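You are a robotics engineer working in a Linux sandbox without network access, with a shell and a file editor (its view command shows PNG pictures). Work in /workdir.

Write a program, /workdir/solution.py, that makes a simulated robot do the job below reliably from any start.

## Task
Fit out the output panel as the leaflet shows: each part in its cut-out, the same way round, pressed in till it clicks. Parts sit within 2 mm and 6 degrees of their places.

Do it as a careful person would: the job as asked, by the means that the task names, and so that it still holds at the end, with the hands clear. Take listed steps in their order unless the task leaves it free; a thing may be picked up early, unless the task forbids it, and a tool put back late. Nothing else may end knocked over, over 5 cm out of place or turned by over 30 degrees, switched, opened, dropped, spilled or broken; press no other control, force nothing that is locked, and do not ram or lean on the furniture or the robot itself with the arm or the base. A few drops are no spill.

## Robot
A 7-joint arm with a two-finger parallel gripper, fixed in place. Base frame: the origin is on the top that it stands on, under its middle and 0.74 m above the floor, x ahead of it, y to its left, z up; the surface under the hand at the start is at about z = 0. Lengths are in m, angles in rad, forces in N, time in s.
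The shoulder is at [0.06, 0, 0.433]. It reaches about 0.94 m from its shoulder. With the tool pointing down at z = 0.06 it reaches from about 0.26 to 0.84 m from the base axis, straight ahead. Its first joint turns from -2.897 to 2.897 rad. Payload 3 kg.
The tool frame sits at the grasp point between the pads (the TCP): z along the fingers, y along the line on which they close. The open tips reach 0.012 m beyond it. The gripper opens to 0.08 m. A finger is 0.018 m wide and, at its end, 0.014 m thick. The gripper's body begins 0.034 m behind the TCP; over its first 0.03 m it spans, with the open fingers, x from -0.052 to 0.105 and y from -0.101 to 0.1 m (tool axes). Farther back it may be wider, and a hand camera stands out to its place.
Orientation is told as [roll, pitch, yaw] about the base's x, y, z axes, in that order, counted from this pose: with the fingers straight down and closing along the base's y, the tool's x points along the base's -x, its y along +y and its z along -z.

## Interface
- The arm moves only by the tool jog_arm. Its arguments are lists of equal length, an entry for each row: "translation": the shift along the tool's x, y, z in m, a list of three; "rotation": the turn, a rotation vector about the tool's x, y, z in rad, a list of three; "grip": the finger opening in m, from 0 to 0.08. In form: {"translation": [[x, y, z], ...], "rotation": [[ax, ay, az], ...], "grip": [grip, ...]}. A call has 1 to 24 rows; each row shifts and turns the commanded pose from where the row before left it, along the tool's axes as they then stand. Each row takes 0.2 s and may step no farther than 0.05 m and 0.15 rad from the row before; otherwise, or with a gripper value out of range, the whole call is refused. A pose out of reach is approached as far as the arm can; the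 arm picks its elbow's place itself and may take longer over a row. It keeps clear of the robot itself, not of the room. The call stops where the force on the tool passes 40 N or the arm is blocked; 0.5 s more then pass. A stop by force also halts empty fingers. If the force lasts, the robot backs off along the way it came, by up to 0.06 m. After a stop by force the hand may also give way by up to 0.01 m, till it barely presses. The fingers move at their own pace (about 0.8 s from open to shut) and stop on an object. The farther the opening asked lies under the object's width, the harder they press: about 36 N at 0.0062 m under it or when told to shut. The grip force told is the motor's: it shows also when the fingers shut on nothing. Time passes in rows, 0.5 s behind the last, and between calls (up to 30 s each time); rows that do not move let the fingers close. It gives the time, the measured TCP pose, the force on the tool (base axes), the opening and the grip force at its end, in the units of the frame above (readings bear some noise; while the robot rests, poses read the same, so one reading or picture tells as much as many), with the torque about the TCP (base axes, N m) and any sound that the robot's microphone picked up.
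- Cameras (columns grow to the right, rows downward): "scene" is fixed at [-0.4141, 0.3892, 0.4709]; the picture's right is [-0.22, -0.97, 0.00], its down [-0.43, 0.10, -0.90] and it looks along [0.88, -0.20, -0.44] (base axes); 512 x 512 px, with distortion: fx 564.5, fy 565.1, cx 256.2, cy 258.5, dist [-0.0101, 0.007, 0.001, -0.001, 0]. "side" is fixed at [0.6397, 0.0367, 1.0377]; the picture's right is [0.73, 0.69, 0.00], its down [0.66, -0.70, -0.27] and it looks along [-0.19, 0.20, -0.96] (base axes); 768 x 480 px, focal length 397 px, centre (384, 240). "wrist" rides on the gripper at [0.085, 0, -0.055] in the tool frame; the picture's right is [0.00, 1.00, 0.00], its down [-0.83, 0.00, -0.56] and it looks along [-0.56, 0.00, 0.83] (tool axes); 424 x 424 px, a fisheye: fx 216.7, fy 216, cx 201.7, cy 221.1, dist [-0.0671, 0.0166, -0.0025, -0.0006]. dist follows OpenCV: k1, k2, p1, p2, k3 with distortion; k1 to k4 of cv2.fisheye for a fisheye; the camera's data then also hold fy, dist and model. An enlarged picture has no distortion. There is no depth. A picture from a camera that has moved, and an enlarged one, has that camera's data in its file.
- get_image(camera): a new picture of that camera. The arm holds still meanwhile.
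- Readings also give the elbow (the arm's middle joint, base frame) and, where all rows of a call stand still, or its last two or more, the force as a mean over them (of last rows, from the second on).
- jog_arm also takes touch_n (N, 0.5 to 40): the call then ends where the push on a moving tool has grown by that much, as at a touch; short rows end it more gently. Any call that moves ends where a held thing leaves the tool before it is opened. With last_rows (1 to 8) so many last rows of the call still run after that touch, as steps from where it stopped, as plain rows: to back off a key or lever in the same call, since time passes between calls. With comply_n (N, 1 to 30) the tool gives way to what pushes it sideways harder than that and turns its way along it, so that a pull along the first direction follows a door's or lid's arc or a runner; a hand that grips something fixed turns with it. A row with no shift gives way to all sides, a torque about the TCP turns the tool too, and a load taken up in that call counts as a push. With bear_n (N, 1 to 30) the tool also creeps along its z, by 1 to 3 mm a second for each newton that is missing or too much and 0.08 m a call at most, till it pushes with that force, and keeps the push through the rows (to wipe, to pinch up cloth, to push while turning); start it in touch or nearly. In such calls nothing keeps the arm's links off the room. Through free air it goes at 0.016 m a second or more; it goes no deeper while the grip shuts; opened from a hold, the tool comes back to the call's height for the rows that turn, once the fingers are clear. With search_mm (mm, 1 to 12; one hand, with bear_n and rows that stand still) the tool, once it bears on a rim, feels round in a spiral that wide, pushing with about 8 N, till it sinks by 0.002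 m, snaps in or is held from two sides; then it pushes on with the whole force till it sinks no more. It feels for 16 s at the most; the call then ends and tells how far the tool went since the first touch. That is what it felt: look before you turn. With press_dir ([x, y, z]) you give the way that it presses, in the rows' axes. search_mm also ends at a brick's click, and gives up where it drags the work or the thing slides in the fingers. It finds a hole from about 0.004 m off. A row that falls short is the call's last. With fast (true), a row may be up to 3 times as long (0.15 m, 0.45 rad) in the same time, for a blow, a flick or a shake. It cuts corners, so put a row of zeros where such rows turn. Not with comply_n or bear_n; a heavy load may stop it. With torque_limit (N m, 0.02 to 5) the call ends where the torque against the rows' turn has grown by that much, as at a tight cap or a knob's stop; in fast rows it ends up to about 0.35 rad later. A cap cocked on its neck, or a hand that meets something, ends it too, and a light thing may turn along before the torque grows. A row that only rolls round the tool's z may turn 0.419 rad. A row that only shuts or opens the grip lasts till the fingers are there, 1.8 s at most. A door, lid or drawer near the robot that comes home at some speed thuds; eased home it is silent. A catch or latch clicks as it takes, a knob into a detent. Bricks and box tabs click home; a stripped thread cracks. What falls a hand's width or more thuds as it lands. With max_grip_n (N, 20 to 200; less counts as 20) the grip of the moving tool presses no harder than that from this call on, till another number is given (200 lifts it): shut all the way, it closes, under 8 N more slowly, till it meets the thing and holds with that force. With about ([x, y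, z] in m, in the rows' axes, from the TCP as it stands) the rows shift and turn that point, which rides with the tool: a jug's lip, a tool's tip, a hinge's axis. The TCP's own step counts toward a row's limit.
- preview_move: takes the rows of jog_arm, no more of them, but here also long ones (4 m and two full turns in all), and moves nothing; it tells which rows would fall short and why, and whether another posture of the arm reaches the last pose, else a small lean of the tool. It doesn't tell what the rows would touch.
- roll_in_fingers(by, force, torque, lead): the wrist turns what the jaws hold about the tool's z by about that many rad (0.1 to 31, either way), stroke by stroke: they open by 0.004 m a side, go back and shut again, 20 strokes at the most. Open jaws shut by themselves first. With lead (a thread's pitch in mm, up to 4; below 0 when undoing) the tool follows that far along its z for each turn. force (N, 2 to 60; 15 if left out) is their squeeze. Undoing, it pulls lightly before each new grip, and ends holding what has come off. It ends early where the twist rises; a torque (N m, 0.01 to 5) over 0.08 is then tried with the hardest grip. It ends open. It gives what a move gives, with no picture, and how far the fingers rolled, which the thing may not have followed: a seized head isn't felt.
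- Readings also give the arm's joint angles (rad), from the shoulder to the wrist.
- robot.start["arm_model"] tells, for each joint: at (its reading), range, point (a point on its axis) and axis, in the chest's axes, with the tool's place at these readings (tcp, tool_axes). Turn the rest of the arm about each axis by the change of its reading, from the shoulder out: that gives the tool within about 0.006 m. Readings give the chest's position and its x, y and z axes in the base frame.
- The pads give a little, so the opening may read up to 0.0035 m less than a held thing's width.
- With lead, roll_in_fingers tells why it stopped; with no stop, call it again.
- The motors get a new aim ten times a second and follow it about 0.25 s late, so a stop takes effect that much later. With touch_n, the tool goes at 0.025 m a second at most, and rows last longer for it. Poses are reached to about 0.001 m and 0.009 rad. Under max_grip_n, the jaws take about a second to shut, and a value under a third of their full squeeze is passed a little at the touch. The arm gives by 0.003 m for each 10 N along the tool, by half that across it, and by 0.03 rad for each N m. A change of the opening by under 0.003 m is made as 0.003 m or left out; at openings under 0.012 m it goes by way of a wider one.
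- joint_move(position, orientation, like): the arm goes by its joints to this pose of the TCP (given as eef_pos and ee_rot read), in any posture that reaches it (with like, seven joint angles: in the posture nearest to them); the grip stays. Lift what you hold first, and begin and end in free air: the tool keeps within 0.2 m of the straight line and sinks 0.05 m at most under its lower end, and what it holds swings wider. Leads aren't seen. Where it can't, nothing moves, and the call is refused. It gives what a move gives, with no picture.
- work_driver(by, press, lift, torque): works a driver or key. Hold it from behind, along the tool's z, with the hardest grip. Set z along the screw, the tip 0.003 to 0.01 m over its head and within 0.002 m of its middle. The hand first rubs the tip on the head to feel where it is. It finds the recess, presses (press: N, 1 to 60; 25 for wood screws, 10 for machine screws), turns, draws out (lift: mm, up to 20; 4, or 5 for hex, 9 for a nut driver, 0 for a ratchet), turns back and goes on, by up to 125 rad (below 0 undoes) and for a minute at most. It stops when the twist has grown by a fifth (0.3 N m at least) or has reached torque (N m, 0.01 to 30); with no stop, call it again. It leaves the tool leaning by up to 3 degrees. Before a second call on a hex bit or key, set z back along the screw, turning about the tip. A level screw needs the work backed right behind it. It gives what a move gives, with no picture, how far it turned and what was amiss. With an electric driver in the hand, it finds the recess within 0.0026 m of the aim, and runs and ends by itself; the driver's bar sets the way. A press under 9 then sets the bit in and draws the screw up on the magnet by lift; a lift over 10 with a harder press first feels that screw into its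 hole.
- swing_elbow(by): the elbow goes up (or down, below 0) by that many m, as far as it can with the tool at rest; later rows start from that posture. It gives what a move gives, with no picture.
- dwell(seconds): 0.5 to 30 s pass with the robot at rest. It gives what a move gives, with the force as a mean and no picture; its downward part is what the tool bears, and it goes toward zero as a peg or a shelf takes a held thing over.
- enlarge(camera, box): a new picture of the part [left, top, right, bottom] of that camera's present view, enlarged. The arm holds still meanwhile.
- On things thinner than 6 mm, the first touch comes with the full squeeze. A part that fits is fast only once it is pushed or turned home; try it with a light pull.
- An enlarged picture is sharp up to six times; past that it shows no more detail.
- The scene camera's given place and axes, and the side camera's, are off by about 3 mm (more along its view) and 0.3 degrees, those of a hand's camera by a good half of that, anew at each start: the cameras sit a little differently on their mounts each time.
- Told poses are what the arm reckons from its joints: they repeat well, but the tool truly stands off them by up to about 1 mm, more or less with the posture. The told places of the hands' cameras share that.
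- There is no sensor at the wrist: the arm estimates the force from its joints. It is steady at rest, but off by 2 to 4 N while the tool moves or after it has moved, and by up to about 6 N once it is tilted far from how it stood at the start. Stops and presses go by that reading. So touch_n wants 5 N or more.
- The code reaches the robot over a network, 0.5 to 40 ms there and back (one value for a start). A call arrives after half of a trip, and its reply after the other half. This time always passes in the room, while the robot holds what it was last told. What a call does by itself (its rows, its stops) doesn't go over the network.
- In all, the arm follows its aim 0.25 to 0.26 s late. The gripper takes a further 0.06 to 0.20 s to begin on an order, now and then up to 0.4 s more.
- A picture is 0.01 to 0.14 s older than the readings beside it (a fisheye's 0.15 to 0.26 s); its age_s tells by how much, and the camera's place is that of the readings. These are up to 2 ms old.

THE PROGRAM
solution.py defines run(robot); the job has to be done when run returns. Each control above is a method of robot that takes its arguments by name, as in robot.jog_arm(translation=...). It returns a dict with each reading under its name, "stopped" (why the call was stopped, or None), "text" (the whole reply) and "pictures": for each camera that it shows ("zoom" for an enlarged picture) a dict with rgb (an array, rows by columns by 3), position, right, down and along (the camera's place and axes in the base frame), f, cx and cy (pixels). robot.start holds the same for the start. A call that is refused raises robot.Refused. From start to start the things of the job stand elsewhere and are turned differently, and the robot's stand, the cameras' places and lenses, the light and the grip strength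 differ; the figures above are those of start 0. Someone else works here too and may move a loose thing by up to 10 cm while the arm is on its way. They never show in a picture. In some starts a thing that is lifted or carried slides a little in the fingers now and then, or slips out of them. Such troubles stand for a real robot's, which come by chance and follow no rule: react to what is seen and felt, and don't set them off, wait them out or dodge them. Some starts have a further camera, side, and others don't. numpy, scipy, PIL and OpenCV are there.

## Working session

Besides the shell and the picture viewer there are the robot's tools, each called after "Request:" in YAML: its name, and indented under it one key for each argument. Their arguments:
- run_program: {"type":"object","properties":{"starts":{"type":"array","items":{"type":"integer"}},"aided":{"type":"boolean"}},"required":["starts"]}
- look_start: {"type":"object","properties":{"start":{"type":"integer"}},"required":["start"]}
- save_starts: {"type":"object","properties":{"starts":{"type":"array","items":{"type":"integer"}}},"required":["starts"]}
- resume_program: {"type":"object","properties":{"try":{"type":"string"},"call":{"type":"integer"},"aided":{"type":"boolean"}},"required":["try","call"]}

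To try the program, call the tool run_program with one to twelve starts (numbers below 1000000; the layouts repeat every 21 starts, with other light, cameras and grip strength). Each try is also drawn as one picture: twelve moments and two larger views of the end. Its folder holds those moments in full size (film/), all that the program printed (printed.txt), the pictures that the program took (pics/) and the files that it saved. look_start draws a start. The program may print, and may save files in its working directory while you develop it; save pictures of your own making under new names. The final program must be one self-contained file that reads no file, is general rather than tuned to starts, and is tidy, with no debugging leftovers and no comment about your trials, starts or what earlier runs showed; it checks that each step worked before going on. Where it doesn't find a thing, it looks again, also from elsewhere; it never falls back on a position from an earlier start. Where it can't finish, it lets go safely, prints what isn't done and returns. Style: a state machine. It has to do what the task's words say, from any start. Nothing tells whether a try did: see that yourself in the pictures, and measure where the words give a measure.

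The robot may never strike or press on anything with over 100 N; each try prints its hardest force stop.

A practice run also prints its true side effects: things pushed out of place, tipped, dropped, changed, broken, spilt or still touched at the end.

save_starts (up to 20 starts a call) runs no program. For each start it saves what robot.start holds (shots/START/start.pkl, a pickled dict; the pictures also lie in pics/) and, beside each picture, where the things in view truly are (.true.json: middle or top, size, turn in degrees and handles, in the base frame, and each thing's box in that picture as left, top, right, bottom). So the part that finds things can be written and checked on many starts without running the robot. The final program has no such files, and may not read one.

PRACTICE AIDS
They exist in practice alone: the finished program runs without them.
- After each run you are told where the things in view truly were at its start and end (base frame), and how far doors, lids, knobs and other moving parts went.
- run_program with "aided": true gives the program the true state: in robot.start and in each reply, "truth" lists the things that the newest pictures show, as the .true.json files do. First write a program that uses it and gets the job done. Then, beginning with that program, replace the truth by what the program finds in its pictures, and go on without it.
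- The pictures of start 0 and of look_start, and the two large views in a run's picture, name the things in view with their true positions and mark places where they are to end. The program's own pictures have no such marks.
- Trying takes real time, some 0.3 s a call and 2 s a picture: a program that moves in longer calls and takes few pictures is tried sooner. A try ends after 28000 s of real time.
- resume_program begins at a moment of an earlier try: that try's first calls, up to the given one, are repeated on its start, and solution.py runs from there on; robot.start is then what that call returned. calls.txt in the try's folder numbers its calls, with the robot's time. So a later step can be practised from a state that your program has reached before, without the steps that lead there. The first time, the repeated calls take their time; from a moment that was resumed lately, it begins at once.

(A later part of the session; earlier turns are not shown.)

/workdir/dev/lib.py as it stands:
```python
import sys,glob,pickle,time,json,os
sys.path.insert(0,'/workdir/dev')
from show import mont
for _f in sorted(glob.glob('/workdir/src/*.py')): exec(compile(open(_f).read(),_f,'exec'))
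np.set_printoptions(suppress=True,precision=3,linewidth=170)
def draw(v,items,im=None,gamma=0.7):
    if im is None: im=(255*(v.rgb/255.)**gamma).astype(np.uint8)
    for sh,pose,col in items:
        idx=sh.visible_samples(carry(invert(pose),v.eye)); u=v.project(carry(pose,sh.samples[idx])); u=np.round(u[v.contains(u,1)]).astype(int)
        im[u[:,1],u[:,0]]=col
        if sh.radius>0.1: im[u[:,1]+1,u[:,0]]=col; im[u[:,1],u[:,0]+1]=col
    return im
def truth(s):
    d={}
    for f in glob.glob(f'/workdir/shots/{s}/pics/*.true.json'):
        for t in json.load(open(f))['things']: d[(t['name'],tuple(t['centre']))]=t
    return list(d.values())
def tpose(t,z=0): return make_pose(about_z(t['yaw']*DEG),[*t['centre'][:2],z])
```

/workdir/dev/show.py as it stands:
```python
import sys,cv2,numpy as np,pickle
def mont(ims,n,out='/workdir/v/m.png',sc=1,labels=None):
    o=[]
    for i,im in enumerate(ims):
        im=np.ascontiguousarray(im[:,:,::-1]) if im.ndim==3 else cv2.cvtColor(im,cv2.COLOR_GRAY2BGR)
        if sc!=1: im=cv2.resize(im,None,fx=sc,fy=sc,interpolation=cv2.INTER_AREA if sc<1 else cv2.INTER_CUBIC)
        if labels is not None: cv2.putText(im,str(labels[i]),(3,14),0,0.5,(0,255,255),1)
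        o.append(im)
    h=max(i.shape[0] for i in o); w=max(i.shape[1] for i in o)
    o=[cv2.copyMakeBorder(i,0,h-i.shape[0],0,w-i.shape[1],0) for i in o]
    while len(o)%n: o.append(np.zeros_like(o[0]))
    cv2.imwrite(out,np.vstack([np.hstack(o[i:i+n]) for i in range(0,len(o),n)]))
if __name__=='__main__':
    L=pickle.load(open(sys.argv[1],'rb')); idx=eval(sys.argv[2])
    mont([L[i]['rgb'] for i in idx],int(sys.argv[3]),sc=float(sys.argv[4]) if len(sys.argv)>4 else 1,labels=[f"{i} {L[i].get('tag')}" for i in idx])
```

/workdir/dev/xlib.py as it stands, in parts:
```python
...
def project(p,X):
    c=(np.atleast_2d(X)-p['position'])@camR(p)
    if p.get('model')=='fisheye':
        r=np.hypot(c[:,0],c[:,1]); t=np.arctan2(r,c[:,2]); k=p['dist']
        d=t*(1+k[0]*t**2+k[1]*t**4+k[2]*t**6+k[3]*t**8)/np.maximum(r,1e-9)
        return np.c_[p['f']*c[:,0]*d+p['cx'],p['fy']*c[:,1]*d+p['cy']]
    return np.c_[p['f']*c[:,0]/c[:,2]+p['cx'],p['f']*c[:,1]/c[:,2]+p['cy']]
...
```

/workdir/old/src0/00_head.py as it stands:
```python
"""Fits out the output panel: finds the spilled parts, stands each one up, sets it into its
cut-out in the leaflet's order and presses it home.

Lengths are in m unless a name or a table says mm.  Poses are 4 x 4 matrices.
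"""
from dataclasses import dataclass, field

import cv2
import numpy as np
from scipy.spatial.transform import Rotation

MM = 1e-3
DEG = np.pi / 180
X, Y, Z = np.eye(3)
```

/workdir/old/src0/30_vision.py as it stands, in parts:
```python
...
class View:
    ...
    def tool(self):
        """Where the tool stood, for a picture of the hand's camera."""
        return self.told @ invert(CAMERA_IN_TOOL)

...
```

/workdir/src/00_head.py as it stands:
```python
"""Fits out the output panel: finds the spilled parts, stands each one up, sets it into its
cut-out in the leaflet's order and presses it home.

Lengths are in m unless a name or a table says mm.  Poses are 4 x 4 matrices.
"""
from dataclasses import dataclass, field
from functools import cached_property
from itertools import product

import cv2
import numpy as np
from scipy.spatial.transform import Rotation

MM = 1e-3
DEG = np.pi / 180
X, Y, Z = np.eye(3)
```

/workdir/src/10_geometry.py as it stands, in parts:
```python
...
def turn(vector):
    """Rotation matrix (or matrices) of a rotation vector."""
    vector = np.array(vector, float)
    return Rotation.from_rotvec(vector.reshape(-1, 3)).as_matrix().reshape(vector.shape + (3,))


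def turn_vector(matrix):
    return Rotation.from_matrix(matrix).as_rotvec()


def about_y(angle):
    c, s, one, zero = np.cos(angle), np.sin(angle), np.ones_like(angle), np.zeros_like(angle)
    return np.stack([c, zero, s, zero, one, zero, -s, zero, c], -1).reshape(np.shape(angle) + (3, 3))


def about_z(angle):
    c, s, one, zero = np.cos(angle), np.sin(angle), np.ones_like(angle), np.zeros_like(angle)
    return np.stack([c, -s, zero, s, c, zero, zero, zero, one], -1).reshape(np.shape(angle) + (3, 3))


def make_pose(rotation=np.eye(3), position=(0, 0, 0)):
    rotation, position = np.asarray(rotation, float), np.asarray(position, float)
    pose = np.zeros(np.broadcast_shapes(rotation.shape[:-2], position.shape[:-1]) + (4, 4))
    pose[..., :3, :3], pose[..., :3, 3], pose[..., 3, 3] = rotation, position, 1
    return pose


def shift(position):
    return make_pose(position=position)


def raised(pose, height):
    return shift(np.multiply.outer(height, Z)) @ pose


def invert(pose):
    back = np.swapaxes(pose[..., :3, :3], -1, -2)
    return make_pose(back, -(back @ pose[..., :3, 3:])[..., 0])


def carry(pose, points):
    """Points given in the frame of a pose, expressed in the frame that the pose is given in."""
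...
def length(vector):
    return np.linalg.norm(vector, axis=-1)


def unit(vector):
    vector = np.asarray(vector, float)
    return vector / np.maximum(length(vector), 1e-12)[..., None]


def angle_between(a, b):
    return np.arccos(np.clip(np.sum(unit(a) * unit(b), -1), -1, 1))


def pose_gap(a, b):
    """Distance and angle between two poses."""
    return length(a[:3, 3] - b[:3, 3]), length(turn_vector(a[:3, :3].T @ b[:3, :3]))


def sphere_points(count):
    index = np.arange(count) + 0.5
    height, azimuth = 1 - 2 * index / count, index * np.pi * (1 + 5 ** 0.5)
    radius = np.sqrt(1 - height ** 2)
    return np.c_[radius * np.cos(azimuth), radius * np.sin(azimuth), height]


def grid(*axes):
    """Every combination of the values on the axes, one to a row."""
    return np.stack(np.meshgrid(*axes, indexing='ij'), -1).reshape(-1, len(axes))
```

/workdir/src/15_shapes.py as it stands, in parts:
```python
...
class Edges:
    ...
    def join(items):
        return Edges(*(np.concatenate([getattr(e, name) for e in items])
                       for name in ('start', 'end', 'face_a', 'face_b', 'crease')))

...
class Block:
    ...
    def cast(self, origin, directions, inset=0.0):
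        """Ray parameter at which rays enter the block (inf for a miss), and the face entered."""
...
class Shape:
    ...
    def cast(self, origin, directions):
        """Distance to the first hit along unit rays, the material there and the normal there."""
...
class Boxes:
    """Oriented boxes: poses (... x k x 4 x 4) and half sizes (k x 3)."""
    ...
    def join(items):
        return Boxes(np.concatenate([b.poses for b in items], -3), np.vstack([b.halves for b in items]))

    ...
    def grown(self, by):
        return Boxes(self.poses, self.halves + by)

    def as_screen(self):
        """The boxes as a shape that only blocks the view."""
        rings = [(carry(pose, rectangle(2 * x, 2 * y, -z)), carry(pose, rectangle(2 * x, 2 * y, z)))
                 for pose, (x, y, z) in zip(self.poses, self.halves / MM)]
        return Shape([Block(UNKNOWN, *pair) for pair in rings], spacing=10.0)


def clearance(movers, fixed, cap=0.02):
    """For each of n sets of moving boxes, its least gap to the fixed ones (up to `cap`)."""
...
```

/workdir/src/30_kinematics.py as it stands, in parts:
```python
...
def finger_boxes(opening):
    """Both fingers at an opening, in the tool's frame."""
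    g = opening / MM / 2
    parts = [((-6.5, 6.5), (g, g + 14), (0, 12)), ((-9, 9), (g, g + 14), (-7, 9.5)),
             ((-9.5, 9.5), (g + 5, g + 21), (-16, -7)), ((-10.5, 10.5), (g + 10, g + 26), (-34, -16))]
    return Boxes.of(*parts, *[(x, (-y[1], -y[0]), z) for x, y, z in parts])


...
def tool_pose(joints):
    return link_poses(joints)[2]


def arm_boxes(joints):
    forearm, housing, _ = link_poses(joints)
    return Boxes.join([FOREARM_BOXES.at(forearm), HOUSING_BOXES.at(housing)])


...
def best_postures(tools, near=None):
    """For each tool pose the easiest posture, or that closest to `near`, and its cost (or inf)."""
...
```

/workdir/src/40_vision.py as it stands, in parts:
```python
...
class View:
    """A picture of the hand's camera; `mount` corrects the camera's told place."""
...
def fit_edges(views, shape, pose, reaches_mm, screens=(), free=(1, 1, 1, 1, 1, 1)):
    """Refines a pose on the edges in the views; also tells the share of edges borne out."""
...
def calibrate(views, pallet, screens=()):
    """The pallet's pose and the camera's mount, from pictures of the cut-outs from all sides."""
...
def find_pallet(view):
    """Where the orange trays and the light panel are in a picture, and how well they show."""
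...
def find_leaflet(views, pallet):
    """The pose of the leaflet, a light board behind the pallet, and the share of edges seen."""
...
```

```bash
cd /workdir && cat > dev/t5.py <<'E'
from lib import *
for s in range(0,40):
    d=pickle.load(open(f'shots/{s}/start.pkl','rb')); v=View(d['pictures']['wrist'],np.eye(4),0.08)
    t=time.time(); p,sc=find_pallet(v); T=truth(s)+truth((s+21)%42 if s!=19 and s!=20 else s)
    if s==2: print([t['name'] for t in T])
    tp=tpose([t for t in T if t['name'] in('output panel pallet','output panel')][0])
    p2,sup=fit_edges([v],FIXTURE,p,(10,7,5,4),free=(1,1,0,0,0,1))
    l,ls=find_leaflet([v],p2); tl=[t for t in T if t['name']=='panel leaflet']
    print(s,round(sc,2),np.array(pose_gap(p,tp))*[1e3,57],round(sup,2),np.array(pose_gap(p2,tp))*[1e3,57],round(time.time()-t,1),'leaf',round(ls,2),np.array(pose_gap(l@shift([0,0.096,0]),tpose(tl[0])))*[1e3,57] if tl else None, np.round(np.degrees(np.arctan2(tp[1,0],tp[0,0]))), carry(invert(tp),d['eef_pos']))
E
python3 dev/t5.py
```

```text
0 0.71 [5. 0.] 0.8 [4.142 0.14 ] 0.5 leaf 0.7 [0.847 0.3  ] 0.0 [-0.111  0.096  0.286]
1 0.72 [0. 0.] 0.88 [1.635 0.006] 0.5 leaf 0.45 [6.649 0.458] 0.0 [-0.147  0.137  0.328]
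['mains outlet', 'mains outlet', 'volt meter', 'charging module', 'rocker switch', 'reset breaker', 'pilot lamp', 'output panel', 'mains outlet', 'mains outlet', 'volt meter', 'charging module', 'rocker switch', 'reset breaker', 'pilot lamp', 'panel leaflet', 'output panel']
2 0.67 [5.    0.995] 0.82 [5.595 0.008] 0.5 leaf 0.5 [112.317   0.627] -45.0 [-0.003 -0.32   0.35 ]
3 0.72 [0. 0.] 0.82 [3.735 0.041] 0.5 leaf 0.54 [10.578  0.355] 0.0 [-0.138  0.012  0.362]
4 0.66 [1.414 0.995] 0.79 [0.893 0.041] 0.5 leaf 0.79 [7.326 0.425] -45.0 [ 0.055 -0.207  0.28 ]
5 0.45 [2.236 0.995] 0.79 [1.108 0.043] 0.5 leaf 0.63 [13.324  0.185] 45.0 [-0.289  0.102  0.283]
6 0.71 [0. 0.] 0.81 [1.585 0.057] 0.5 leaf 0.58 [3.858 0.249] 0.0 [-0.02   0.056  0.345]
7 0.51 [5. 0.] 0.64 [2.635 0.191] 0.5 leaf 0.72 None 0.0 [ 0.024 -0.259  0.277]
8 0.65 [0. 0.] 0.75 [3.679 0.088] 0.5 leaf 0.82 None 0.0 [-0.089 -0.39   0.332]
9 0.59 [5. 0.] 0.66 [3.646 0.034] 0.5 leaf 0.75 None 0.0 [-0.052 -0.363  0.323]
10 0.7 [5. 0.] 0.81 [2.126 0.11 ] 0.5 leaf 0.75 [5.339 0.3  ] 0.0 [-0.081  0.044  0.291]
11 0.58 [0. 0.] 0.79 [1.584 0.027] 0.5 leaf 0.63 [8.528 0.411] 0.0 [ 0.11  -0.071  0.322]
12 0.52 [5. 0.] 0.63 [4.95  0.268] 0.5 leaf 0.59 None 0.0 [ 0.123 -0.208  0.298]
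13 0.72 [0. 0.] 0.85 [1.309 0.226] 0.5 leaf 0.81 [8.401 0.06 ] -90.0 [ 0.002 -0.02   0.34 ]
14 0.55 [0. 0.] 0.73 [2.402 0.174] 0.5 leaf 0.72 [18.777  0.037] 0.0 [-0.034 -0.305  0.303]
15 0.69 [0. 0.] 0.84 [1.208 0.281] 0.5 leaf 0.59 [12.779  0.134] 0.0 [-0.234  0.086  0.38 ]
16 0.68 [4.123 0.995] 0.76 [4.381 0.225] 0.5 leaf 0.63 [10.622  0.157] -45.0 [ 0.097 -0.063  0.32 ]
17 0.64 [0. 0.] 0.83 [0.656 0.088] 0.5 leaf 0.51 [14.096  0.156] 0.0 [-0.014  0.159  0.319]
18 0.61 [7.071 0.   ] 0.69 [5.75 0.12] 0.5 leaf 0.82 None 0.0 [-0.104 -0.412  0.306]
19 0.5 [0. 0.] 0.6 [0.755 0.132] 0.5 leaf 0.74 None 0.0 [ 0.077 -0.344  0.279]
20 0.72 [7.071 0.   ] 0.82 [3.192 0.02 ] 0.5 leaf 0.5 [14.178  0.286] 0.0 [-0.031 -0.046  0.357]
21 0.66 [0. 0.] 0.86 [0.704 0.131] 0.5 leaf 0.52 [8.541 0.193] 0.0 [0.047 0.041 0.344]
22 0.66 [0. 0.] 0.77 [2.255 0.009] 0.5 leaf 0.44 [3.91 0.23] 0.0 [-0.134  0.218  0.365]
23 0.41 [3.162 0.995] 0.69 [4.096 0.334] 0.5 leaf 0.48 [17.451  0.55 ] -45.0 [-0.238  0.299  0.279]
24 0.6 [5. 0.] 0.82 [1.488 0.233] 0.5 leaf 0.79 [9.61  0.376] 0.0 [ 0.037 -0.151  0.289]
25 0.65 [5.657 0.995] 0.79 [4.76  0.117] 0.5 leaf 0.67 [0.085 0.544] -45.0 [-0.013  0.049  0.336]
26 0.7 [3.162 0.995] 0.77 [1.389 0.059] 0.5 leaf 0.89 [16.782  0.025] 45.0 [-0.033 -0.123  0.342]
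27 0.61 [5. 0.] 0.78 [1.761 0.132] 0.5 leaf 0.68 [9.488 0.329] 0.0 [ 0.016 -0.162  0.292]
28 0.52 [5. 0.] 0.59 [1.463 0.038] 0.5 leaf 0.83 None 0.0 [-0.025 -0.478  0.383]
29 0.69 [5. 0.] 0.7 [4.05  0.282] 0.5 leaf 0.68 None 0.0 [-0.023 -0.222  0.323]
30 0.71 [0. 0.] 0.81 [1.471 0.172] 0.5 leaf 0.59 None 0.0 [-0.037 -0.142  0.373]
31 0.6 [0. 0.] 0.82 [0.978 0.163] 0.5 leaf 0.49 [6.106 0.421] 0.0 [-0.164  0.179  0.292]
32 0.66 [0. 0.] 0.83 [0.591 0.004] 0.5 leaf 0.52 [7.157 0.033] 0.0 [-0.097  0.127  0.319]
33 0.64 [5. 0.] 0.84 [2.572 0.086] 0.5 leaf 0.63 None 0.0 [ 0.083 -0.156  0.378]
34 0.43 [15.811  1.99 ] 0.74 [7.903 0.403] 0.5 leaf 0.94 [8.355 1.87 ] -90.0 [ 0.134 -0.38   0.28 ]
35 0.72 [0. 0.] 0.84 [2.452 0.046] 0.5 leaf 0.63 [5.023 0.335] 0.0 [-0.089 -0.063  0.375]
36 0.58 [5. 0.] 0.79 [3.687 0.329] 0.5 leaf 0.66 [9.071 0.597] 0.0 [ 0.067 -0.183  0.364]
37 0.63 [1.414 0.995] 0.86 [2.209 0.046] 0.5 leaf 0.45 [9.387 0.032] -45.0 [0.068 0.075 0.363]
38 0.4 [0. 0.] 0.52 [1.549 0.439] 0.5 leaf 0.25 [50.769 11.889] 0.0 [ 0.201 -0.357  0.337]
39 0.69 [0. 0.] 0.79 [0.639 0.005] 0.5 leaf 0.78 None 0.0 [-0.031 -0.241  0.33 ]
```

```bash
cd /workdir && df -h . | tail -1 && cat > src/60_arm.py <<'E'
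# ---------------------------------------------------------------------------------------------
# Moving the arm and taking pictures
# ---------------------------------------------------------------------------------------------

TRAVEL_ROOM = 12 * MM


def room_to_move(joints, bulk, obstacles):
    """For each posture, the least gap between the obstacles and the arm with `bulk` on its tool."""
    return np.minimum(clearance(bulk.at(tool_pose(joints)), obstacles), clearance(arm_boxes(joints), obstacles))


def joint_path(start, end):
    return np.linspace(start, end, int(length(end - start) / 0.02) + 2)


def routes(start, goal, bulk, obstacles):
    """Yields clear ways between two postures as lists of postures, the shortest first."""
    def detours(joints):
        lifted, cost = best_postures(raised(tool_pose(joints), np.array([0.04, 0.1, 0.2])), joints)
        tucked = [np.array([joints[0], lean, 0, elbow, 0, wrist, joints[6]])
                  for lean, elbow, wrist in ((0.1, 2.0, 1.0), (-0.3, 2.0, 1.4))]
        return [[]] + [[q] for q in (*lifted[np.isfinite(cost)], *tucked)]

    ends = room_to_move(np.array([start, goal]), bulk, obstacles)
    needed = np.clip(0.8 * ends.min(), 1 * MM, TRAVEL_ROOM)
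    checked = {}

    def is_clear(a, b):
        key = (a.tobytes(), b.tobytes())
        if key not in checked:
            checked[key] = room_to_move(joint_path(a, b)[1:], bulk, obstacles).min() >= needed
        return checked[key]

    ways = [[start, *first, *last, goal] for first, last in product(detours(start), detours(goal))]
    for way in sorted(ways, key=lambda w: np.sum(length(np.diff(w, axis=0)) + 0.3)):
        if all(is_clear(a, b) for a, b in zip(way, way[1:])):
            yield way[1:]


def pieces(start, end):
    """Postures that cut a move by joints into parts in which the tool stays near a straight line."""
    path = tool_pose(np.linspace(start, end, 13))[:, :3, 3]
    bulge = length(path - np.linspace(path[0], path[-1], 13)).max()
    sag = min(path[0, 2], path[-1, 2]) - path[:, 2].min()
    if bulge < 0.12 and sag < 0.03:
        return [end]
    return pieces(start, (start + end) / 2) + pieces((start + end) / 2, end)


class Arm:
    """The robot's controls in terms of poses.  `aim` is the pose last commanded."""

    def __init__(self, robot):
        self.robot = robot
        self.mount = np.eye(4)
        self.load = None
        self.read(robot.start)
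        self.aim, self.grip = self.pose, FULL_OPENING
        self.lens = View(robot.start['pictures']['wrist'], self.mount, self.opening)

    def read(self, reply):
        self.reply = reply
        self.pose = make_pose(Rotation.from_euler('xyz', reply['ee_rot']).as_matrix() @ TOOL_DOWN, reply['eef_pos'])
        self.joints = np.array(reply['joint angles'])
        self.opening = reply['opening']

    @property
    def bulk(self):
        """The hand and what it holds, in the tool's frame."""
        return Boxes.join([HAND_BOXES, finger_boxes(self.opening)] + ([self.load] if self.load else []))

    def line(self, goal, step=0.02, **options):
        """Moves the tool along a straight line; tells whether it got to the end."""
        distance, angle = pose_gap(self.aim, goal)
        count = int(max(1, np.ceil(distance / step), np.ceil(angle / 0.1)))
        twist = turn_vector(self.aim[:3, :3].T @ goal[:3, :3]) / count
        stride = (goal[:3, 3] - self.aim[:3, 3]) / count
        shifts = (stride @ (self.aim[:3, :3] @ turn(np.outer(np.arange(count), twist)))).tolist()
        for first in range(0, count, 24):
            rows = shifts[first:first + 24]
            self.read(self.robot.jog_arm(translation=rows, rotation=[twist.tolist()] * len(rows),
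                                         grip=[self.grip] * len(rows), **options))
            if self.reply['stopped']:
                self.aim = self.pose
                return False
        self.aim = goal
        return pose_gap(self.pose, goal)[0] < 5 * MM

    def set_grip(self, opening, **options):
        self.grip = float(np.clip(opening, 0, FULL_OPENING))
        self.read(self.robot.jog_arm(translation=[[0, 0, 0]], rotation=[[0, 0, 0]], grip=[self.grip], **options))

    def settle(self):
        self.read(self.robot.dwell(seconds=0.5))

    def swing(self, joints):
        """Moves by joints; tells whether the arm got there."""
        for piece in pieces(self.joints, joints):
            goal = tool_pose(piece)
            angles = Rotation.from_matrix(goal[:3, :3] @ TOOL_DOWN).as_euler('xyz')
            try:
                self.read(self.robot.joint_move(position=goal[:3, 3].tolist(), orientation=angles.tolist(),
                                                like=piece.tolist()))
            except self.robot.Refused:
                return False
            self.aim = self.pose if self.reply['stopped'] else goal
            if self.reply['stopped']:
                return False
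        return True

    def travel(self, joints, obstacles):
        """Goes to a posture round the obstacles; tells whether the arm got there."""
        for attempt in range(3):
            way = next(islice(routes(self.joints, joints, self.bulk, obstacles), attempt, None), None)
            if way is None:
                return False
            if all(self.swing(posture) for posture in way):
                return True
            if self.reply['stopped']:
                return False
        return False

    def overview(self):
        """The whole picture of the hand's camera."""
        self.settle()
        self.read(self.robot.get_image(camera='wrist'))
        return View(self.reply['pictures']['wrist'], self.mount, self.opening)

    def close_up(self, point, radius):
        """An enlarged picture of a ball round a point."""
        self.lens.pose = self.pose @ CAMERA_IN_TOOL @ self.mount
        pixels = self.lens.project(point + radius * sphere_points(60)) + 0.5
        half = np.clip(np.ptp(pixels, axis=0).max() / 2, 24, 130)
        middle = np.clip((pixels.min(0) + pixels.max(0)) / 2, half, self.lens.size - half)
        box = [int(round(edge)) for edge in (*(middle - half), *(middle + half))]
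        self.read(self.robot.enlarge(camera='wrist', box=box))
        return View(self.reply['pictures']['zoom'], self.mount, self.opening)

    def look_round(self, target, distance, count, bench, spots, radius, slants=(35,)):
        """Close-ups of the spots from `count` places round a target, as far apart as can be."""
        options = grid(np.arange(0, 360, 15) * DEG, np.array([5, 20, 35, 48, 60]) * DEG, [1, 1.3, 1.7])
        azimuth, slant, far = options.T
        spread = (length(np.array(spots) - target).max() + radius) / distance
        sight = (about_z(azimuth) @ TOOL_DOWN @ about_y(-slant))[:, :, 2]
        eyes = target - (distance * far)[:, None] * sight
        axes = about_z(azimuth) @ TOOL_DOWN @ about_y(CAMERA_SLANT - slant + 0.3 * spread) @ CAMERA_IN_TOOL[:3, :3]
        joints, cost = best_postures(make_pose(axes, eyes) @ invert(CAMERA_IN_TOOL))
        obstacles = bench.obstacles()
        cost = 0.25 * cost + 0.8 * (far - 1) + 1.2 * bench.hidden_share(eyes, target)
        cost[room_to_move(joints, self.bulk, obstacles) < 1.5 * TRAVEL_ROOM] = np.inf
        views, apart, taken = [], np.full(len(cost), 55 * DEG), 0
        for _ in range(count + 4):
            total = (cost + 0.05 * length(joints - self.joints) - 1.3 * apart
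                     + 0.7 * np.abs(slant - slants[taken % len(slants)] * DEG))
            best = total.argmin()
            if taken == count or not np.isfinite(total[best]):
                break
            cost[best] = np.inf
            if self.travel(joints[best], obstacles):
                self.settle()
                views += [self.close_up(spot, radius) for spot in spots]
                apart = np.minimum(apart, angle_between(sight, sight[best]))
                taken += 1
        return views
E
sed -i 's/from itertools import product/from itertools import islice, product/' src/00_head.py
cat > src/50_bench.py <<'E'
# ---------------------------------------------------------------------------------------------
# What is known of the bench
# ---------------------------------------------------------------------------------------------

STAND = STAND_BOXES.grown(3 * MM).as_screen()
LEAFLET_ZONE = Boxes.of(((-450, 450), (130, 400), (0, 280)))


@dataclass(eq=False)
class Part:
    kind: Kind
    pose: np.ndarray
    facing_known: bool = False

    @property
    def centre(self):
        return carry(self.pose, self.kind.shape.middle)

    @property
    def boxes(self):
        return self.kind.boxes.at(self.pose)


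class Bench:
    """The places of the pallet, the leaflet and the parts, as last seen."""

    def __init__(self, pallet):
        self.pallet = pallet
        self.leaflet = None
        self.loose = []
        self.fitted = {}

    def point(self, x, y, z):
        """A point given in mm on the pallet."""
        return carry(self.pallet, np.array([x, y, z]) * MM)

    def parts(self, without=()):
        return [part for part in (*self.loose, *self.fitted.values()) if part not in without]

    def scenery(self, without=()):
        """Everything that shows in pictures, as shapes with their poses."""
        fixed = [(FIXTURE, self.pallet), (STAND, np.eye(4))]
        if self.leaflet is not None:
            fixed.append((LEAFLET, self.leaflet))
        return fixed + [(part.kind.shape, part.pose) for part in self.parts(without)]

    def obstacles(self, without=()):
        leaflet = LEAFLET_ZONE.at(self.pallet) if self.leaflet is None else LEAFLET_BOXES.at(self.leaflet)
        return Boxes.join([FIXTURE_BOXES.at(self.pallet), STAND_BOXES, leaflet]
                          + [part.boxes for part in self.parts(without)])

    def hidden_share(self, eyes, target):
        """For each eye, how much of a target's surroundings the fixed things hide."""
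        points = target + 12 * MM * np.array([X, Y, -X, -Y, Z, -0.3 * Z])
        origins, ends = np.repeat(eyes, len(points), 0), np.tile(points, (len(eyes), 1))
        hidden = np.zeros(len(ends), bool)
        for shape, pose in self.scenery(without=self.parts()):
            back = invert(pose)
            depth = shape.cast(carry(back, origins), unit(ends - origins) @ back[:3, :3].T)[0]
            hidden |= depth < length(ends - origins) - 2 * MM
        return hidden.reshape(len(eyes), -1).mean(1)
E
cat > dev/rec.py <<'E'
import pickle,time
class Rec:
    """Logs every call of the robot."""
    def __init__(s,robot):
        s.robot=robot; s.start=robot.start; s.Refused=robot.Refused; s.f=open('log.txt','w',buffering=1); s.t0=time.time(); s.n=0; s.truth=robot.start.get('truth')
    def log(s,*a): print(*a,file=s.f)
    def __getattr__(s,name):
        def call(**kw):
            t=time.time(); s.n+=1
            short={k:v for k,v in kw.items() if k not in('translation','rotation','grip','like','position','orientation')}
            if 'grip' in kw: short['n']=len(kw['grip']); short['g']=round(kw['grip'][-1],4)
            try: r=getattr(s.robot,name)(**kw)
            except s.Refused as e: s.log(f'  #{s.n} {name} REFUSED {e}',kw); raise
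            if r.get('truth'): s.truth=r['truth']
            ex={k:v for k,v in r.items() if k not in('text','pictures','truth','time_s','eef_pos','ee_rot','wrist_force','wrist_torque','opening','grasp_force','joint angles','elbow','chest position','chest axes',"joints allow a turn about the tool's z of") and v is not None}
            dq=f" dq={max(abs(a-b) for a,b in zip(kw['like'],r['joint angles'])):.2f} q={[round(x,2) for x in r['joint angles']]}" if 'like' in kw else ''
            if name not in('dwell','enlarge') or ex: s.log(f"  #{s.n} {name} t={r.get('time_s')} real={t-s.t0:.0f}+{time.time()-t:.1f} {short} {r.get('eef_pos')} F={r.get('wrist_force')} op={r.get('opening')}{dq}",ex or '')
            return r
        return call
E
cat > solution.py <<'E'
import sys; sys.path.insert(0,'/workdir/dev')
from lib import *
from rec import Rec
def run(robot):
    robot=Rec(robot); arm=Arm(robot); D={}
    T={}
    def note():
        for t in robot.truth: T[(t['name'],tuple(np.round(t['centre'],2)))]=t
    note()
    arm.line(raised(arm.pose,max(0.02,0.38-arm.pose[2,3])),0.04)
    v=arm.overview(); pal,sc=find_pallet(v); pal,sup=fit_edges([v],FIXTURE,pal,(10,7,5,4),free=(1,1,0,0,0,1)); print('pallet',sc,sup)
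    b=Bench(pal); D['over']=v; note()
    V=arm.look_round(b.point(0,150,60),0.48,2,b,[b.point(x,200,80) for x in(-150,150)],0.2); D['leaf']=V; note()
    b.leaflet,sup=find_leaflet(V,b.pallet); print('leaflet',sup)
    V=arm.look_round(b.point(0,0,48),0.22,4,b,[b.point(x,0,48) for x in(-60,70)],0.065,slants=(35,10,45,35)); D['cal']=V
    b.pallet,arm.mount,sup=calibrate(V,b.pallet); print('cal',sup,arm.mount[:3,3]*1e3,b.pallet[:3,3])
    for side,x in (('L',-250),('R',270)):
        D[side]=arm.look_round(b.point(x,0,15),0.36,3,b,[b.point(x+i,j,15) for i in(-95,95) for j in (-100,100)],0.12,slants=(20,35,35)); note()
    D['truth']=list(T.values()); D['parts']=[]
    for t in D['truth']:
        if 'panel' in t['name']: continue
        b.loose.append(Part(OUTLET,shift(np.array(t['centre'])-[0,0,0.014])))
    for t in D['truth']:
        if 'panel' in t['name']: continue
        c=np.array(t['centre']); D['parts'].append((t,arm.look_round(c,0.19,3,b,[c],0.05)))
    D['pallet']=b.pallet; D['mount']=arm.mount; D['leaflet']=b.leaflet
    def raw(x):
        if isinstance(x,View): x._tones={}; x.__dict__.pop('hand',None); return ('view',x.__dict__)
        if isinstance(x,dict): return {k:raw(v) for k,v in x.items()}
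        if isinstance(x,(list,tuple)): return [raw(v) for v in x]
        return x
    pickle.dump(raw(D),open('data.pkl','wb')); print(len(D['parts']),[len(v) for t,v in D['parts']],time.time()-robot.t0)
E
cat >> dev/lib.py <<'E'
def cook(x):
    if isinstance(x,tuple) and len(x)==2 and isinstance(x[0],str) and x[0]=='view':
        v=View.__new__(View); v.__dict__.update(x[1]); return v
    if isinstance(x,dict): return {k:cook(v) for k,v in x.items()}
    if isinstance(x,list): return [cook(v) for v in x]
    return x
def data(s): return cook(pickle.load(open(sorted(glob.glob(f'/workdir/runs/*_start{s}/data.pkl'))[-1],'rb')))
E
```

```text
/dev/vda        252G  1.8G   80G   3% /
```

Request:
run_program:
  starts: [0]
  aided: true

```text
start 0: the program crashed; ended at 2 s after 3 calls; force stops 0; side effects: none; picture: runs/007_start0/film.png
truly, at the start (base frame, m): mains outlet middle [0.049, 0.336, 0.023], turned 165.0 degrees; mains outlet middle [0.272, 0.14, 0.021], turned 101.0 degrees; volt meter middle [0.773, 0.179, 0.014], turned 67.0 degrees; charging module middle [0.639, 0.173, 0.024], turned -24.0 degrees; rocker switch middle [0.695, 0.345, 0.031], turned 0.0 degrees; reset breaker middle [0.623, 0.422, 0.017], turned 23.0 degrees; pilot lamp middle [0.732, 0.392, 0.022], turned 16.0 degrees; panel leaflet middle [0.362, 0.571, 0.133], turned -2.0 degrees; output panel middle [0.405, 0.29, 0.042], turned 0.0 degrees; output panel pallet middle [0.405, 0.29, 0.023], turned 0.0 degrees
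truly, at the end (base frame, m): mains outlet middle [0.049, 0.336, 0.023], turned 165.0 degrees; mains outlet middle [0.272, 0.14, 0.021], turned 101.0 degrees; volt meter middle [0.773, 0.179, 0.014], turned 67.0 degrees; charging module middle [0.639, 0.173, 0.024], turned -24.0 degrees; rocker switch middle [0.695, 0.345, 0.031], turned 0.0 degrees; reset breaker middle [0.623, 0.422, 0.017], turned 23.0 degrees; pilot lamp middle [0.732, 0.392, 0.022], turned 16.0 degrees; panel leaflet middle [0.362, 0.571, 0.133], turned -2.0 degrees; output panel middle [0.405, 0.29, 0.042], turned 0.0 degrees; output panel pallet middle [0.405, 0.29, 0.023], turned 0.0 degrees
Traceback (most recent call last):
  File "solution.py", line 11, in run
    v=arm.overview(); pal,sc=find_pallet(v); pal,sup=fit_edges([v],FIXTURE,pal,(10,7,5,4),free=(1,1,0,0,0,1)); print('pallet',sc,sup)
  File "/workdir/src/60_arm.py", line 127, in overview
    self.read(self.robot.get_image(camera='wrist'))
    ~~~~~~~~~^^^^^^^^^^^^^^^^^^^^^^^^^^^^^^^^^^^^^^
  File "/workdir/src/60_arm.py", line 64, in read
    self.pose = make_pose(Rotation.from_euler('xyz', reply['ee_rot']).as_matrix() @ TOOL_DOWN, reply['eef_pos'])
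                                                     ~~~~~^^^^^^^^^^
KeyError: 'ee_rot'
```

```bash
cd /workdir && python3 - <<'E'
p='src/60_arm.py'; s=open(p).read()
s=s.replace("""        self.read(self.robot.get_image(camera='wrist'))
        return View(self.reply['pictures']['wrist'], self.mount, self.opening)""","""        return View(self.robot.get_image(camera='wrist')['pictures']['wrist'], self.mount, self.opening)""")
s=s.replace("""        self.read(self.robot.enlarge(camera='wrist', box=box))
        return View(self.reply['pictures']['zoom'], self.mount, self.opening)""","""        return View(self.robot.enlarge(camera='wrist', box=box)['pictures']['zoom'], self.mount, self.opening)""")
open(p,'w').write(s)
E
```

```text
(no output)
```

Request:
run_program:
  starts: [0]
  aided: true

```text
start 0: the program ran to its end; ended at 141 s after 130 calls; force stops 0; side effects: none; picture: runs/008_start0/film.png
truly, at the start (base frame, m): mains outlet middle [0.049, 0.336, 0.023], turned 165.0 degrees; mains outlet middle [0.272, 0.14, 0.021], turned 101.0 degrees; volt meter middle [0.773, 0.179, 0.014], turned 67.0 degrees; charging module middle [0.639, 0.173, 0.024], turned -24.0 degrees; rocker switch middle [0.695, 0.345, 0.031], turned 0.0 degrees; reset breaker middle [0.623, 0.422, 0.017], turned 23.0 degrees; pilot lamp middle [0.732, 0.392, 0.022], turned 16.0 degrees; panel leaflet middle [0.362, 0.571, 0.133], turned -2.0 degrees; output panel middle [0.405, 0.29, 0.042], turned 0.0 degrees; output panel pallet middle [0.405, 0.29, 0.023], turned 0.0 degrees
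truly, at the end (base frame, m): mains outlet middle [0.049, 0.336, 0.023], turned 165.0 degrees; mains outlet middle [0.272, 0.14, 0.021], turned 101.0 degrees; volt meter middle [0.773, 0.179, 0.014], turned 67.0 degrees; charging module middle [0.639, 0.173, 0.024], turned -24.0 degrees; rocker switch middle [0.695, 0.345, 0.031], turned 0.0 degrees; reset breaker middle [0.623, 0.422, 0.017], turned 23.0 degrees; pilot lamp middle [0.732, 0.392, 0.022], turned 16.0 degrees; output panel middle [0.405, 0.29, 0.042], turned 0.0 degrees; output panel pallet middle [0.405, 0.29, 0.023], turned 0.0 degrees; panel leaflet middle [0.362, 0.571, 0.133], turned -2.0 degrees
pallet 0.7086075 0.824402162791842
leaflet 0.6860550419625997
cal 0.963038556201953 [ 1.021 -2.221 -2.035] [ 0.405  0.29  -0.   ]
7 [3, 3, 3, 3, 3, 3, 3] 119.47722482681274
```

```bash
cd /workdir && cut -c1-190 runs/008_start0/log.txt | head -50; cat > dev/t6.py <<'E'
from lib import *
D=data(int(sys.argv[1]))
it=[(FIXTURE,D['pallet'],(255,255,0)),(LEAFLET,D['leaflet'],(255,0,0)),(CUT_OUTS,D['pallet'],(0,255,255))]
V=D['leaf']+D['cal'][::2]+D['L'][::3]+D['R'][::3]+[v for t,vs in D['parts'] for v in vs][:12]
mont([draw(v,it) for v in V],7,sc=0.65)
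E
python3 dev/t6.py 0
```

```text
  #1 jog_arm t=1.1 real=0+0.9 {'n': 3, 'g': 0.08} [0.2933, 0.3858, 0.3801] F=[-0.6, 0.7, -2.0] op=0.08 
  #2 dwell t=2.1 real=1+0.6 {'seconds': 0.5} [0.2933, 0.3858, 0.3803] F=[-0.5, 0.7, -2.0] op=0.08 {'mean force': [-0.52, 0.63, -1.98]}
  #3 get_image t=None real=2+0.6 {'camera': 'wrist'} None F=None op=None {'taken': ''}
  #4 joint_move t=3.7 real=3+1.0 {} [0.2055, 0.4394, 0.3818] F=[-1.6, -0.4, 0.3] op=0.08 dq=0.04 q=[1.06, -0.15, 0.12, 2.36, 0.25, 1.02, 1.04] 
  #5 dwell t=4.7 real=4+0.6 {'seconds': 0.5} [0.2058, 0.4395, 0.382] F=[-2.0, -0.5, 0.4] op=0.08 {'mean force': [-1.97, -0.51, 0.36]}
  #6 enlarge t=None real=4+0.7 {'camera': 'wrist', 'box': [117, 97, 339, 319]} None F=None op=None {'1.35 times; it has an f, cx and cy of its own': ''}
  #7 enlarge t=None real=5+0.3 {'camera': 'wrist', 'box': [144, 240, 299, 396]} None F=None op=None {'1.62 times; it has an f, cx and cy of its own': ''}
  #8 joint_move t=8.2 real=5+2.3 {} [0.4626, 0.242, 0.3819] F=[-1.8, 1.9, 0.0] op=0.08 dq=0.06 q=[0.83, -0.14, -0.22, 2.34, -0.27, 1.02, -1.07] 
  #9 dwell t=9.2 real=7+0.8 {'seconds': 0.5} [0.4625, 0.2421, 0.382] F=[-1.8, 1.9, 0.0] op=0.08 {'mean force': [-1.84, 1.96, -0.01]}
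  #10 enlarge t=None real=8+0.3 {'camera': 'wrist', 'box': [173, 218, 335, 380]} None F=None op=None {'1.56 times; it has an f, cx and cy of its own': ''}
  #11 enlarge t=None real=9+0.3 {'camera': 'wrist', 'box': [45, 187, 219, 361]} None F=None op=None {'1.47 times; it has an f, cx and cy of its own': ''}
  #12 joint_move t=11.0 real=9+1.1 {} [0.4086, 0.2367, 0.1592] F=[-0.6, 1.3, 2.1] op=0.08 dq=0.00 q=[0.72, 0.27, -0.11, 2.57, -0.28, 0.42, -0.69] 
  #13 dwell t=12.0 real=10+0.6 {'seconds': 0.5} [0.4087, 0.2367, 0.1595] F=[-0.6, 1.3, 2.0] op=0.08 {'mean force': [-0.63, 1.35, 2.04]}
  #14 enlarge t=None real=11+0.4 {'camera': 'wrist', 'box': [198, 198, 320, 320]} None F=None op=None {'2.74 times; it has an f, cx and cy of its own': ''}
  #15 enlarge t=None real=11+0.3 {'camera': 'wrist', 'box': [75, 198, 197, 320]} None F=None op=None {'2.64 times; it has an f, cx and cy of its own': ''}
  #16 joint_move t=14.8 real=12+2.4 {} [0.3997, 0.3079, 0.1693] F=[-1.3, -1.0, 0.2] op=0.08 dq=0.03 q=[0.65, 0.3, 0.04, 2.47, 0.99, 0.5, 0.83] 
  #17 dwell t=15.8 real=14+0.9 {'seconds': 0.5} [0.3996, 0.3079, 0.1693] F=[-1.7, -1.3, 0.3] op=0.08 {'mean force': [-1.73, -1.27, 0.32]}
  #18 enlarge t=None real=15+0.6 {'camera': 'wrist', 'box': [86, 167, 215, 297]} None F=None op=None {'2.73 times; it has an f, cx and cy of its own': ''}
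  #19 enlarge t=None real=15+0.4 {'camera': 'wrist', 'box': [197, 231, 313, 346]} None F=None op=None {'2.68 times; it has an f, cx and cy of its own': ''}
  #20 joint_move t=21.0 real=16+3.2 {} [0.4854, 0.288, 0.145] F=[-2.5, -1.5, -0.5] op=0.08 dq=0.00 q=[0.52, 0.46, 0.07, 2.29, 0.0, 0.44, -2.57] 
  #21 dwell t=22.0 real=19+0.9 {'seconds': 0.5} [0.4853, 0.288, 0.145] F=[-2.4, -1.5, -0.6] op=0.08 {'mean force': [-2.45, -1.45, -0.54]}
  #22 enlarge t=None real=20+0.5 {'camera': 'wrist', 'box': [149, 240, 254, 345]} None F=None op=None {'3.28 times; it has an f, cx and cy of its own': ''}
  #23 enlarge t=None real=20+0.4 {'camera': 'wrist', 'box': [123, 123, 284, 284]} None F=None op=None {'2.26 times; it has an f, cx and cy of its own': ''}
  #24 joint_move t=23.7 real=21+1.2 {} [0.4569, 0.3704, 0.127] F=[-1.0, 0.1, 0.6] op=0.08 dq=0.04 q=[0.67, 0.62, 0.09, 2.01, -0.19, 0.78, -3.28] 
  #25 dwell t=24.7 real=22+0.7 {'seconds': 0.5} [0.4572, 0.3704, 0.1273] F=[-0.9, 0.0, 0.5] op=0.08 {'mean force': [-0.89, 0.04, 0.57]}
  #26 enlarge t=None real=23+0.4 {'camera': 'wrist', 'box': [101, 217, 212, 328]} None F=None op=None {'3.08 times; it has an f, cx and cy of its own': ''}
  #27 enlarge t=None real=23+0.4 {'camera': 'wrist', 'box': [198, 172, 336, 310]} None F=None op=None {'2.37 times; it has an f, cx and cy of its own': ''}
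  #28 joint_move t=29.4 real=24+3.1 {} [0.1731, 0.2206, 0.2657] F=[-1.0, 0.8, 0.5] op=0.08 dq=0.01 q=[1.16, -0.39, 0.1, 2.93, -0.25, 1.01, -0.41] 
  #29 dwell t=30.4 real=27+1.0 {'seconds': 0.5} [0.1732, 0.2206, 0.2657] F=[-1.1, 0.8, 0.6] op=0.08 {'mean force': [-1.02, 0.81, 0.55]}
  #30 enlarge t=None real=28+0.4 {'camera': 'wrist', 'box': [199, 153, 342, 296]} None F=None op=None {'2.30 times; it has an f, cx and cy of its own': ''}
  #31 enlarge t=None real=28+0.5 {'camera': 'wrist', 'box': [173, 261, 298, 386]} None F=None op=None {'2.03 times; it has an f, cx and cy of its own': ''}
  #32 enlarge t=None real=29+0.3 {'camera': 'wrist', 'box': [86, 120, 237, 271]} None F=None op=None {'2.27 times; it has an f, cx and cy of its own': ''}
  #33 enlarge t=None real=29+0.3 {'camera': 'wrist', 'box': [76, 238, 200, 362]} None F=None op=None {'2.19 times; it has an f, cx and cy of its own': ''}
  #34 joint_move t=34.9 real=29+3.1 {} [0.1909, 0.4197, 0.239] F=[-1.5, -1.2, -0.9] op=0.08 dq=0.17 q=[1.01, 0.02, 0.25, 2.73, 0.01, 0.2, -3.19] 
  #35 dwell t=35.9 real=32+0.9 {'seconds': 0.5} [0.1909, 0.4197, 0.2391] F=[-1.5, -1.2, -1.0] op=0.08 {'mean force': [-1.54, -1.19, -0.93]}
  #36 enlarge t=None real=33+0.4 {'camera': 'wrist', 'box': [110, 254, 228, 372]} None F=None op=None {'2.38 times; it has an f, cx and cy of its own': ''}
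  #37 enlarge t=None real=34+0.3 {'camera': 'wrist', 'box': [53, 153, 205, 305]} None F=None op=None {'2.06 times; it has an f, cx and cy of its own': ''}
  #38 enlarge t=None real=34+0.3 {'camera': 'wrist', 'box': [202, 236, 322, 356]} None F=None op=None {'2.38 times; it has an f, cx and cy of its own': ''}
  #39 enlarge t=None real=34+0.3 {'camera': 'wrist', 'box': [165, 117, 328, 281]} None F=None op=None {'2.01 times; it has an f, cx and cy of its own': ''}
  #40 joint_move t=37.4 real=35+0.9 {} [0.3721, 0.2886, 0.1609] F=[-2.1, 1.3, -1.0] op=0.08 dq=0.03 q=[0.71, 0.29, 0.01, 2.5, 0.3, 0.55, -2.69] 
  #41 dwell t=38.4 real=36+0.6 {'seconds': 0.5} [0.3713, 0.289, 0.1606] F=[-1.2, 0.7, -0.4] op=0.08 {'mean force': [-1.27, 0.68, -0.37]}
  #42 enlarge t=None real=36+0.4 {'camera': 'wrist', 'box': [192, 233, 305, 345]} None F=None op=None {'2.82 times; it has an f, cx and cy of its own': ''}
  #43 enlarge t=None real=37+0.3 {'camera': 'wrist', 'box': [97, 232, 210, 345]} None F=None op=None {'2.79 times; it has an f, cx and cy of its own': ''}
  #44 enlarge t=None real=37+0.6 {'camera': 'wrist', 'box': [183, 143, 361, 321]} None F=None op=None {'1.64 times; it has an f, cx and cy of its own': ''}
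  #45 enlarge t=None real=37+0.4 {'camera': 'wrist', 'box': [43, 144, 217, 317]} None F=None op=None {'1.71 times; it has an f, cx and cy of its own': ''}
  #46 joint_move t=40.5 real=38+1.5 {} [0.7453, 0.3075, 0.2662] F=[-0.8, -2.0, 2.6] op=0.08 dq=0.02 q=[0.47, 0.65, -0.06, 1.73, -0.13, 0.31, -2.86] 
  #47 dwell t=41.5 real=39+0.8 {'seconds': 0.5} [0.745, 0.3076, 0.2661] F=[-0.8, -1.9, 2.6] op=0.08 {'mean force': [-0.83, -1.97, 2.67]}
  #48 enlarge t=None real=40+0.5 {'camera': 'wrist', 'box': [176, 261, 300, 385]} None F=None op=None {'2.04 times; it has an f, cx and cy of its own': ''}
  #49 enlarge t=None real=41+0.4 {'camera': 'wrist', 'box': [73, 235, 198, 360]} None F=None op=None {'2.18 times; it has an f, cx and cy of its own': ''}
  #50 enlarge t=None real=41+0.3 {'camera': 'wrist', 'box': [202, 159, 344, 301]} None F=None op=None {'2.27 times; it has an f, cx and cy of its own': ''}
```

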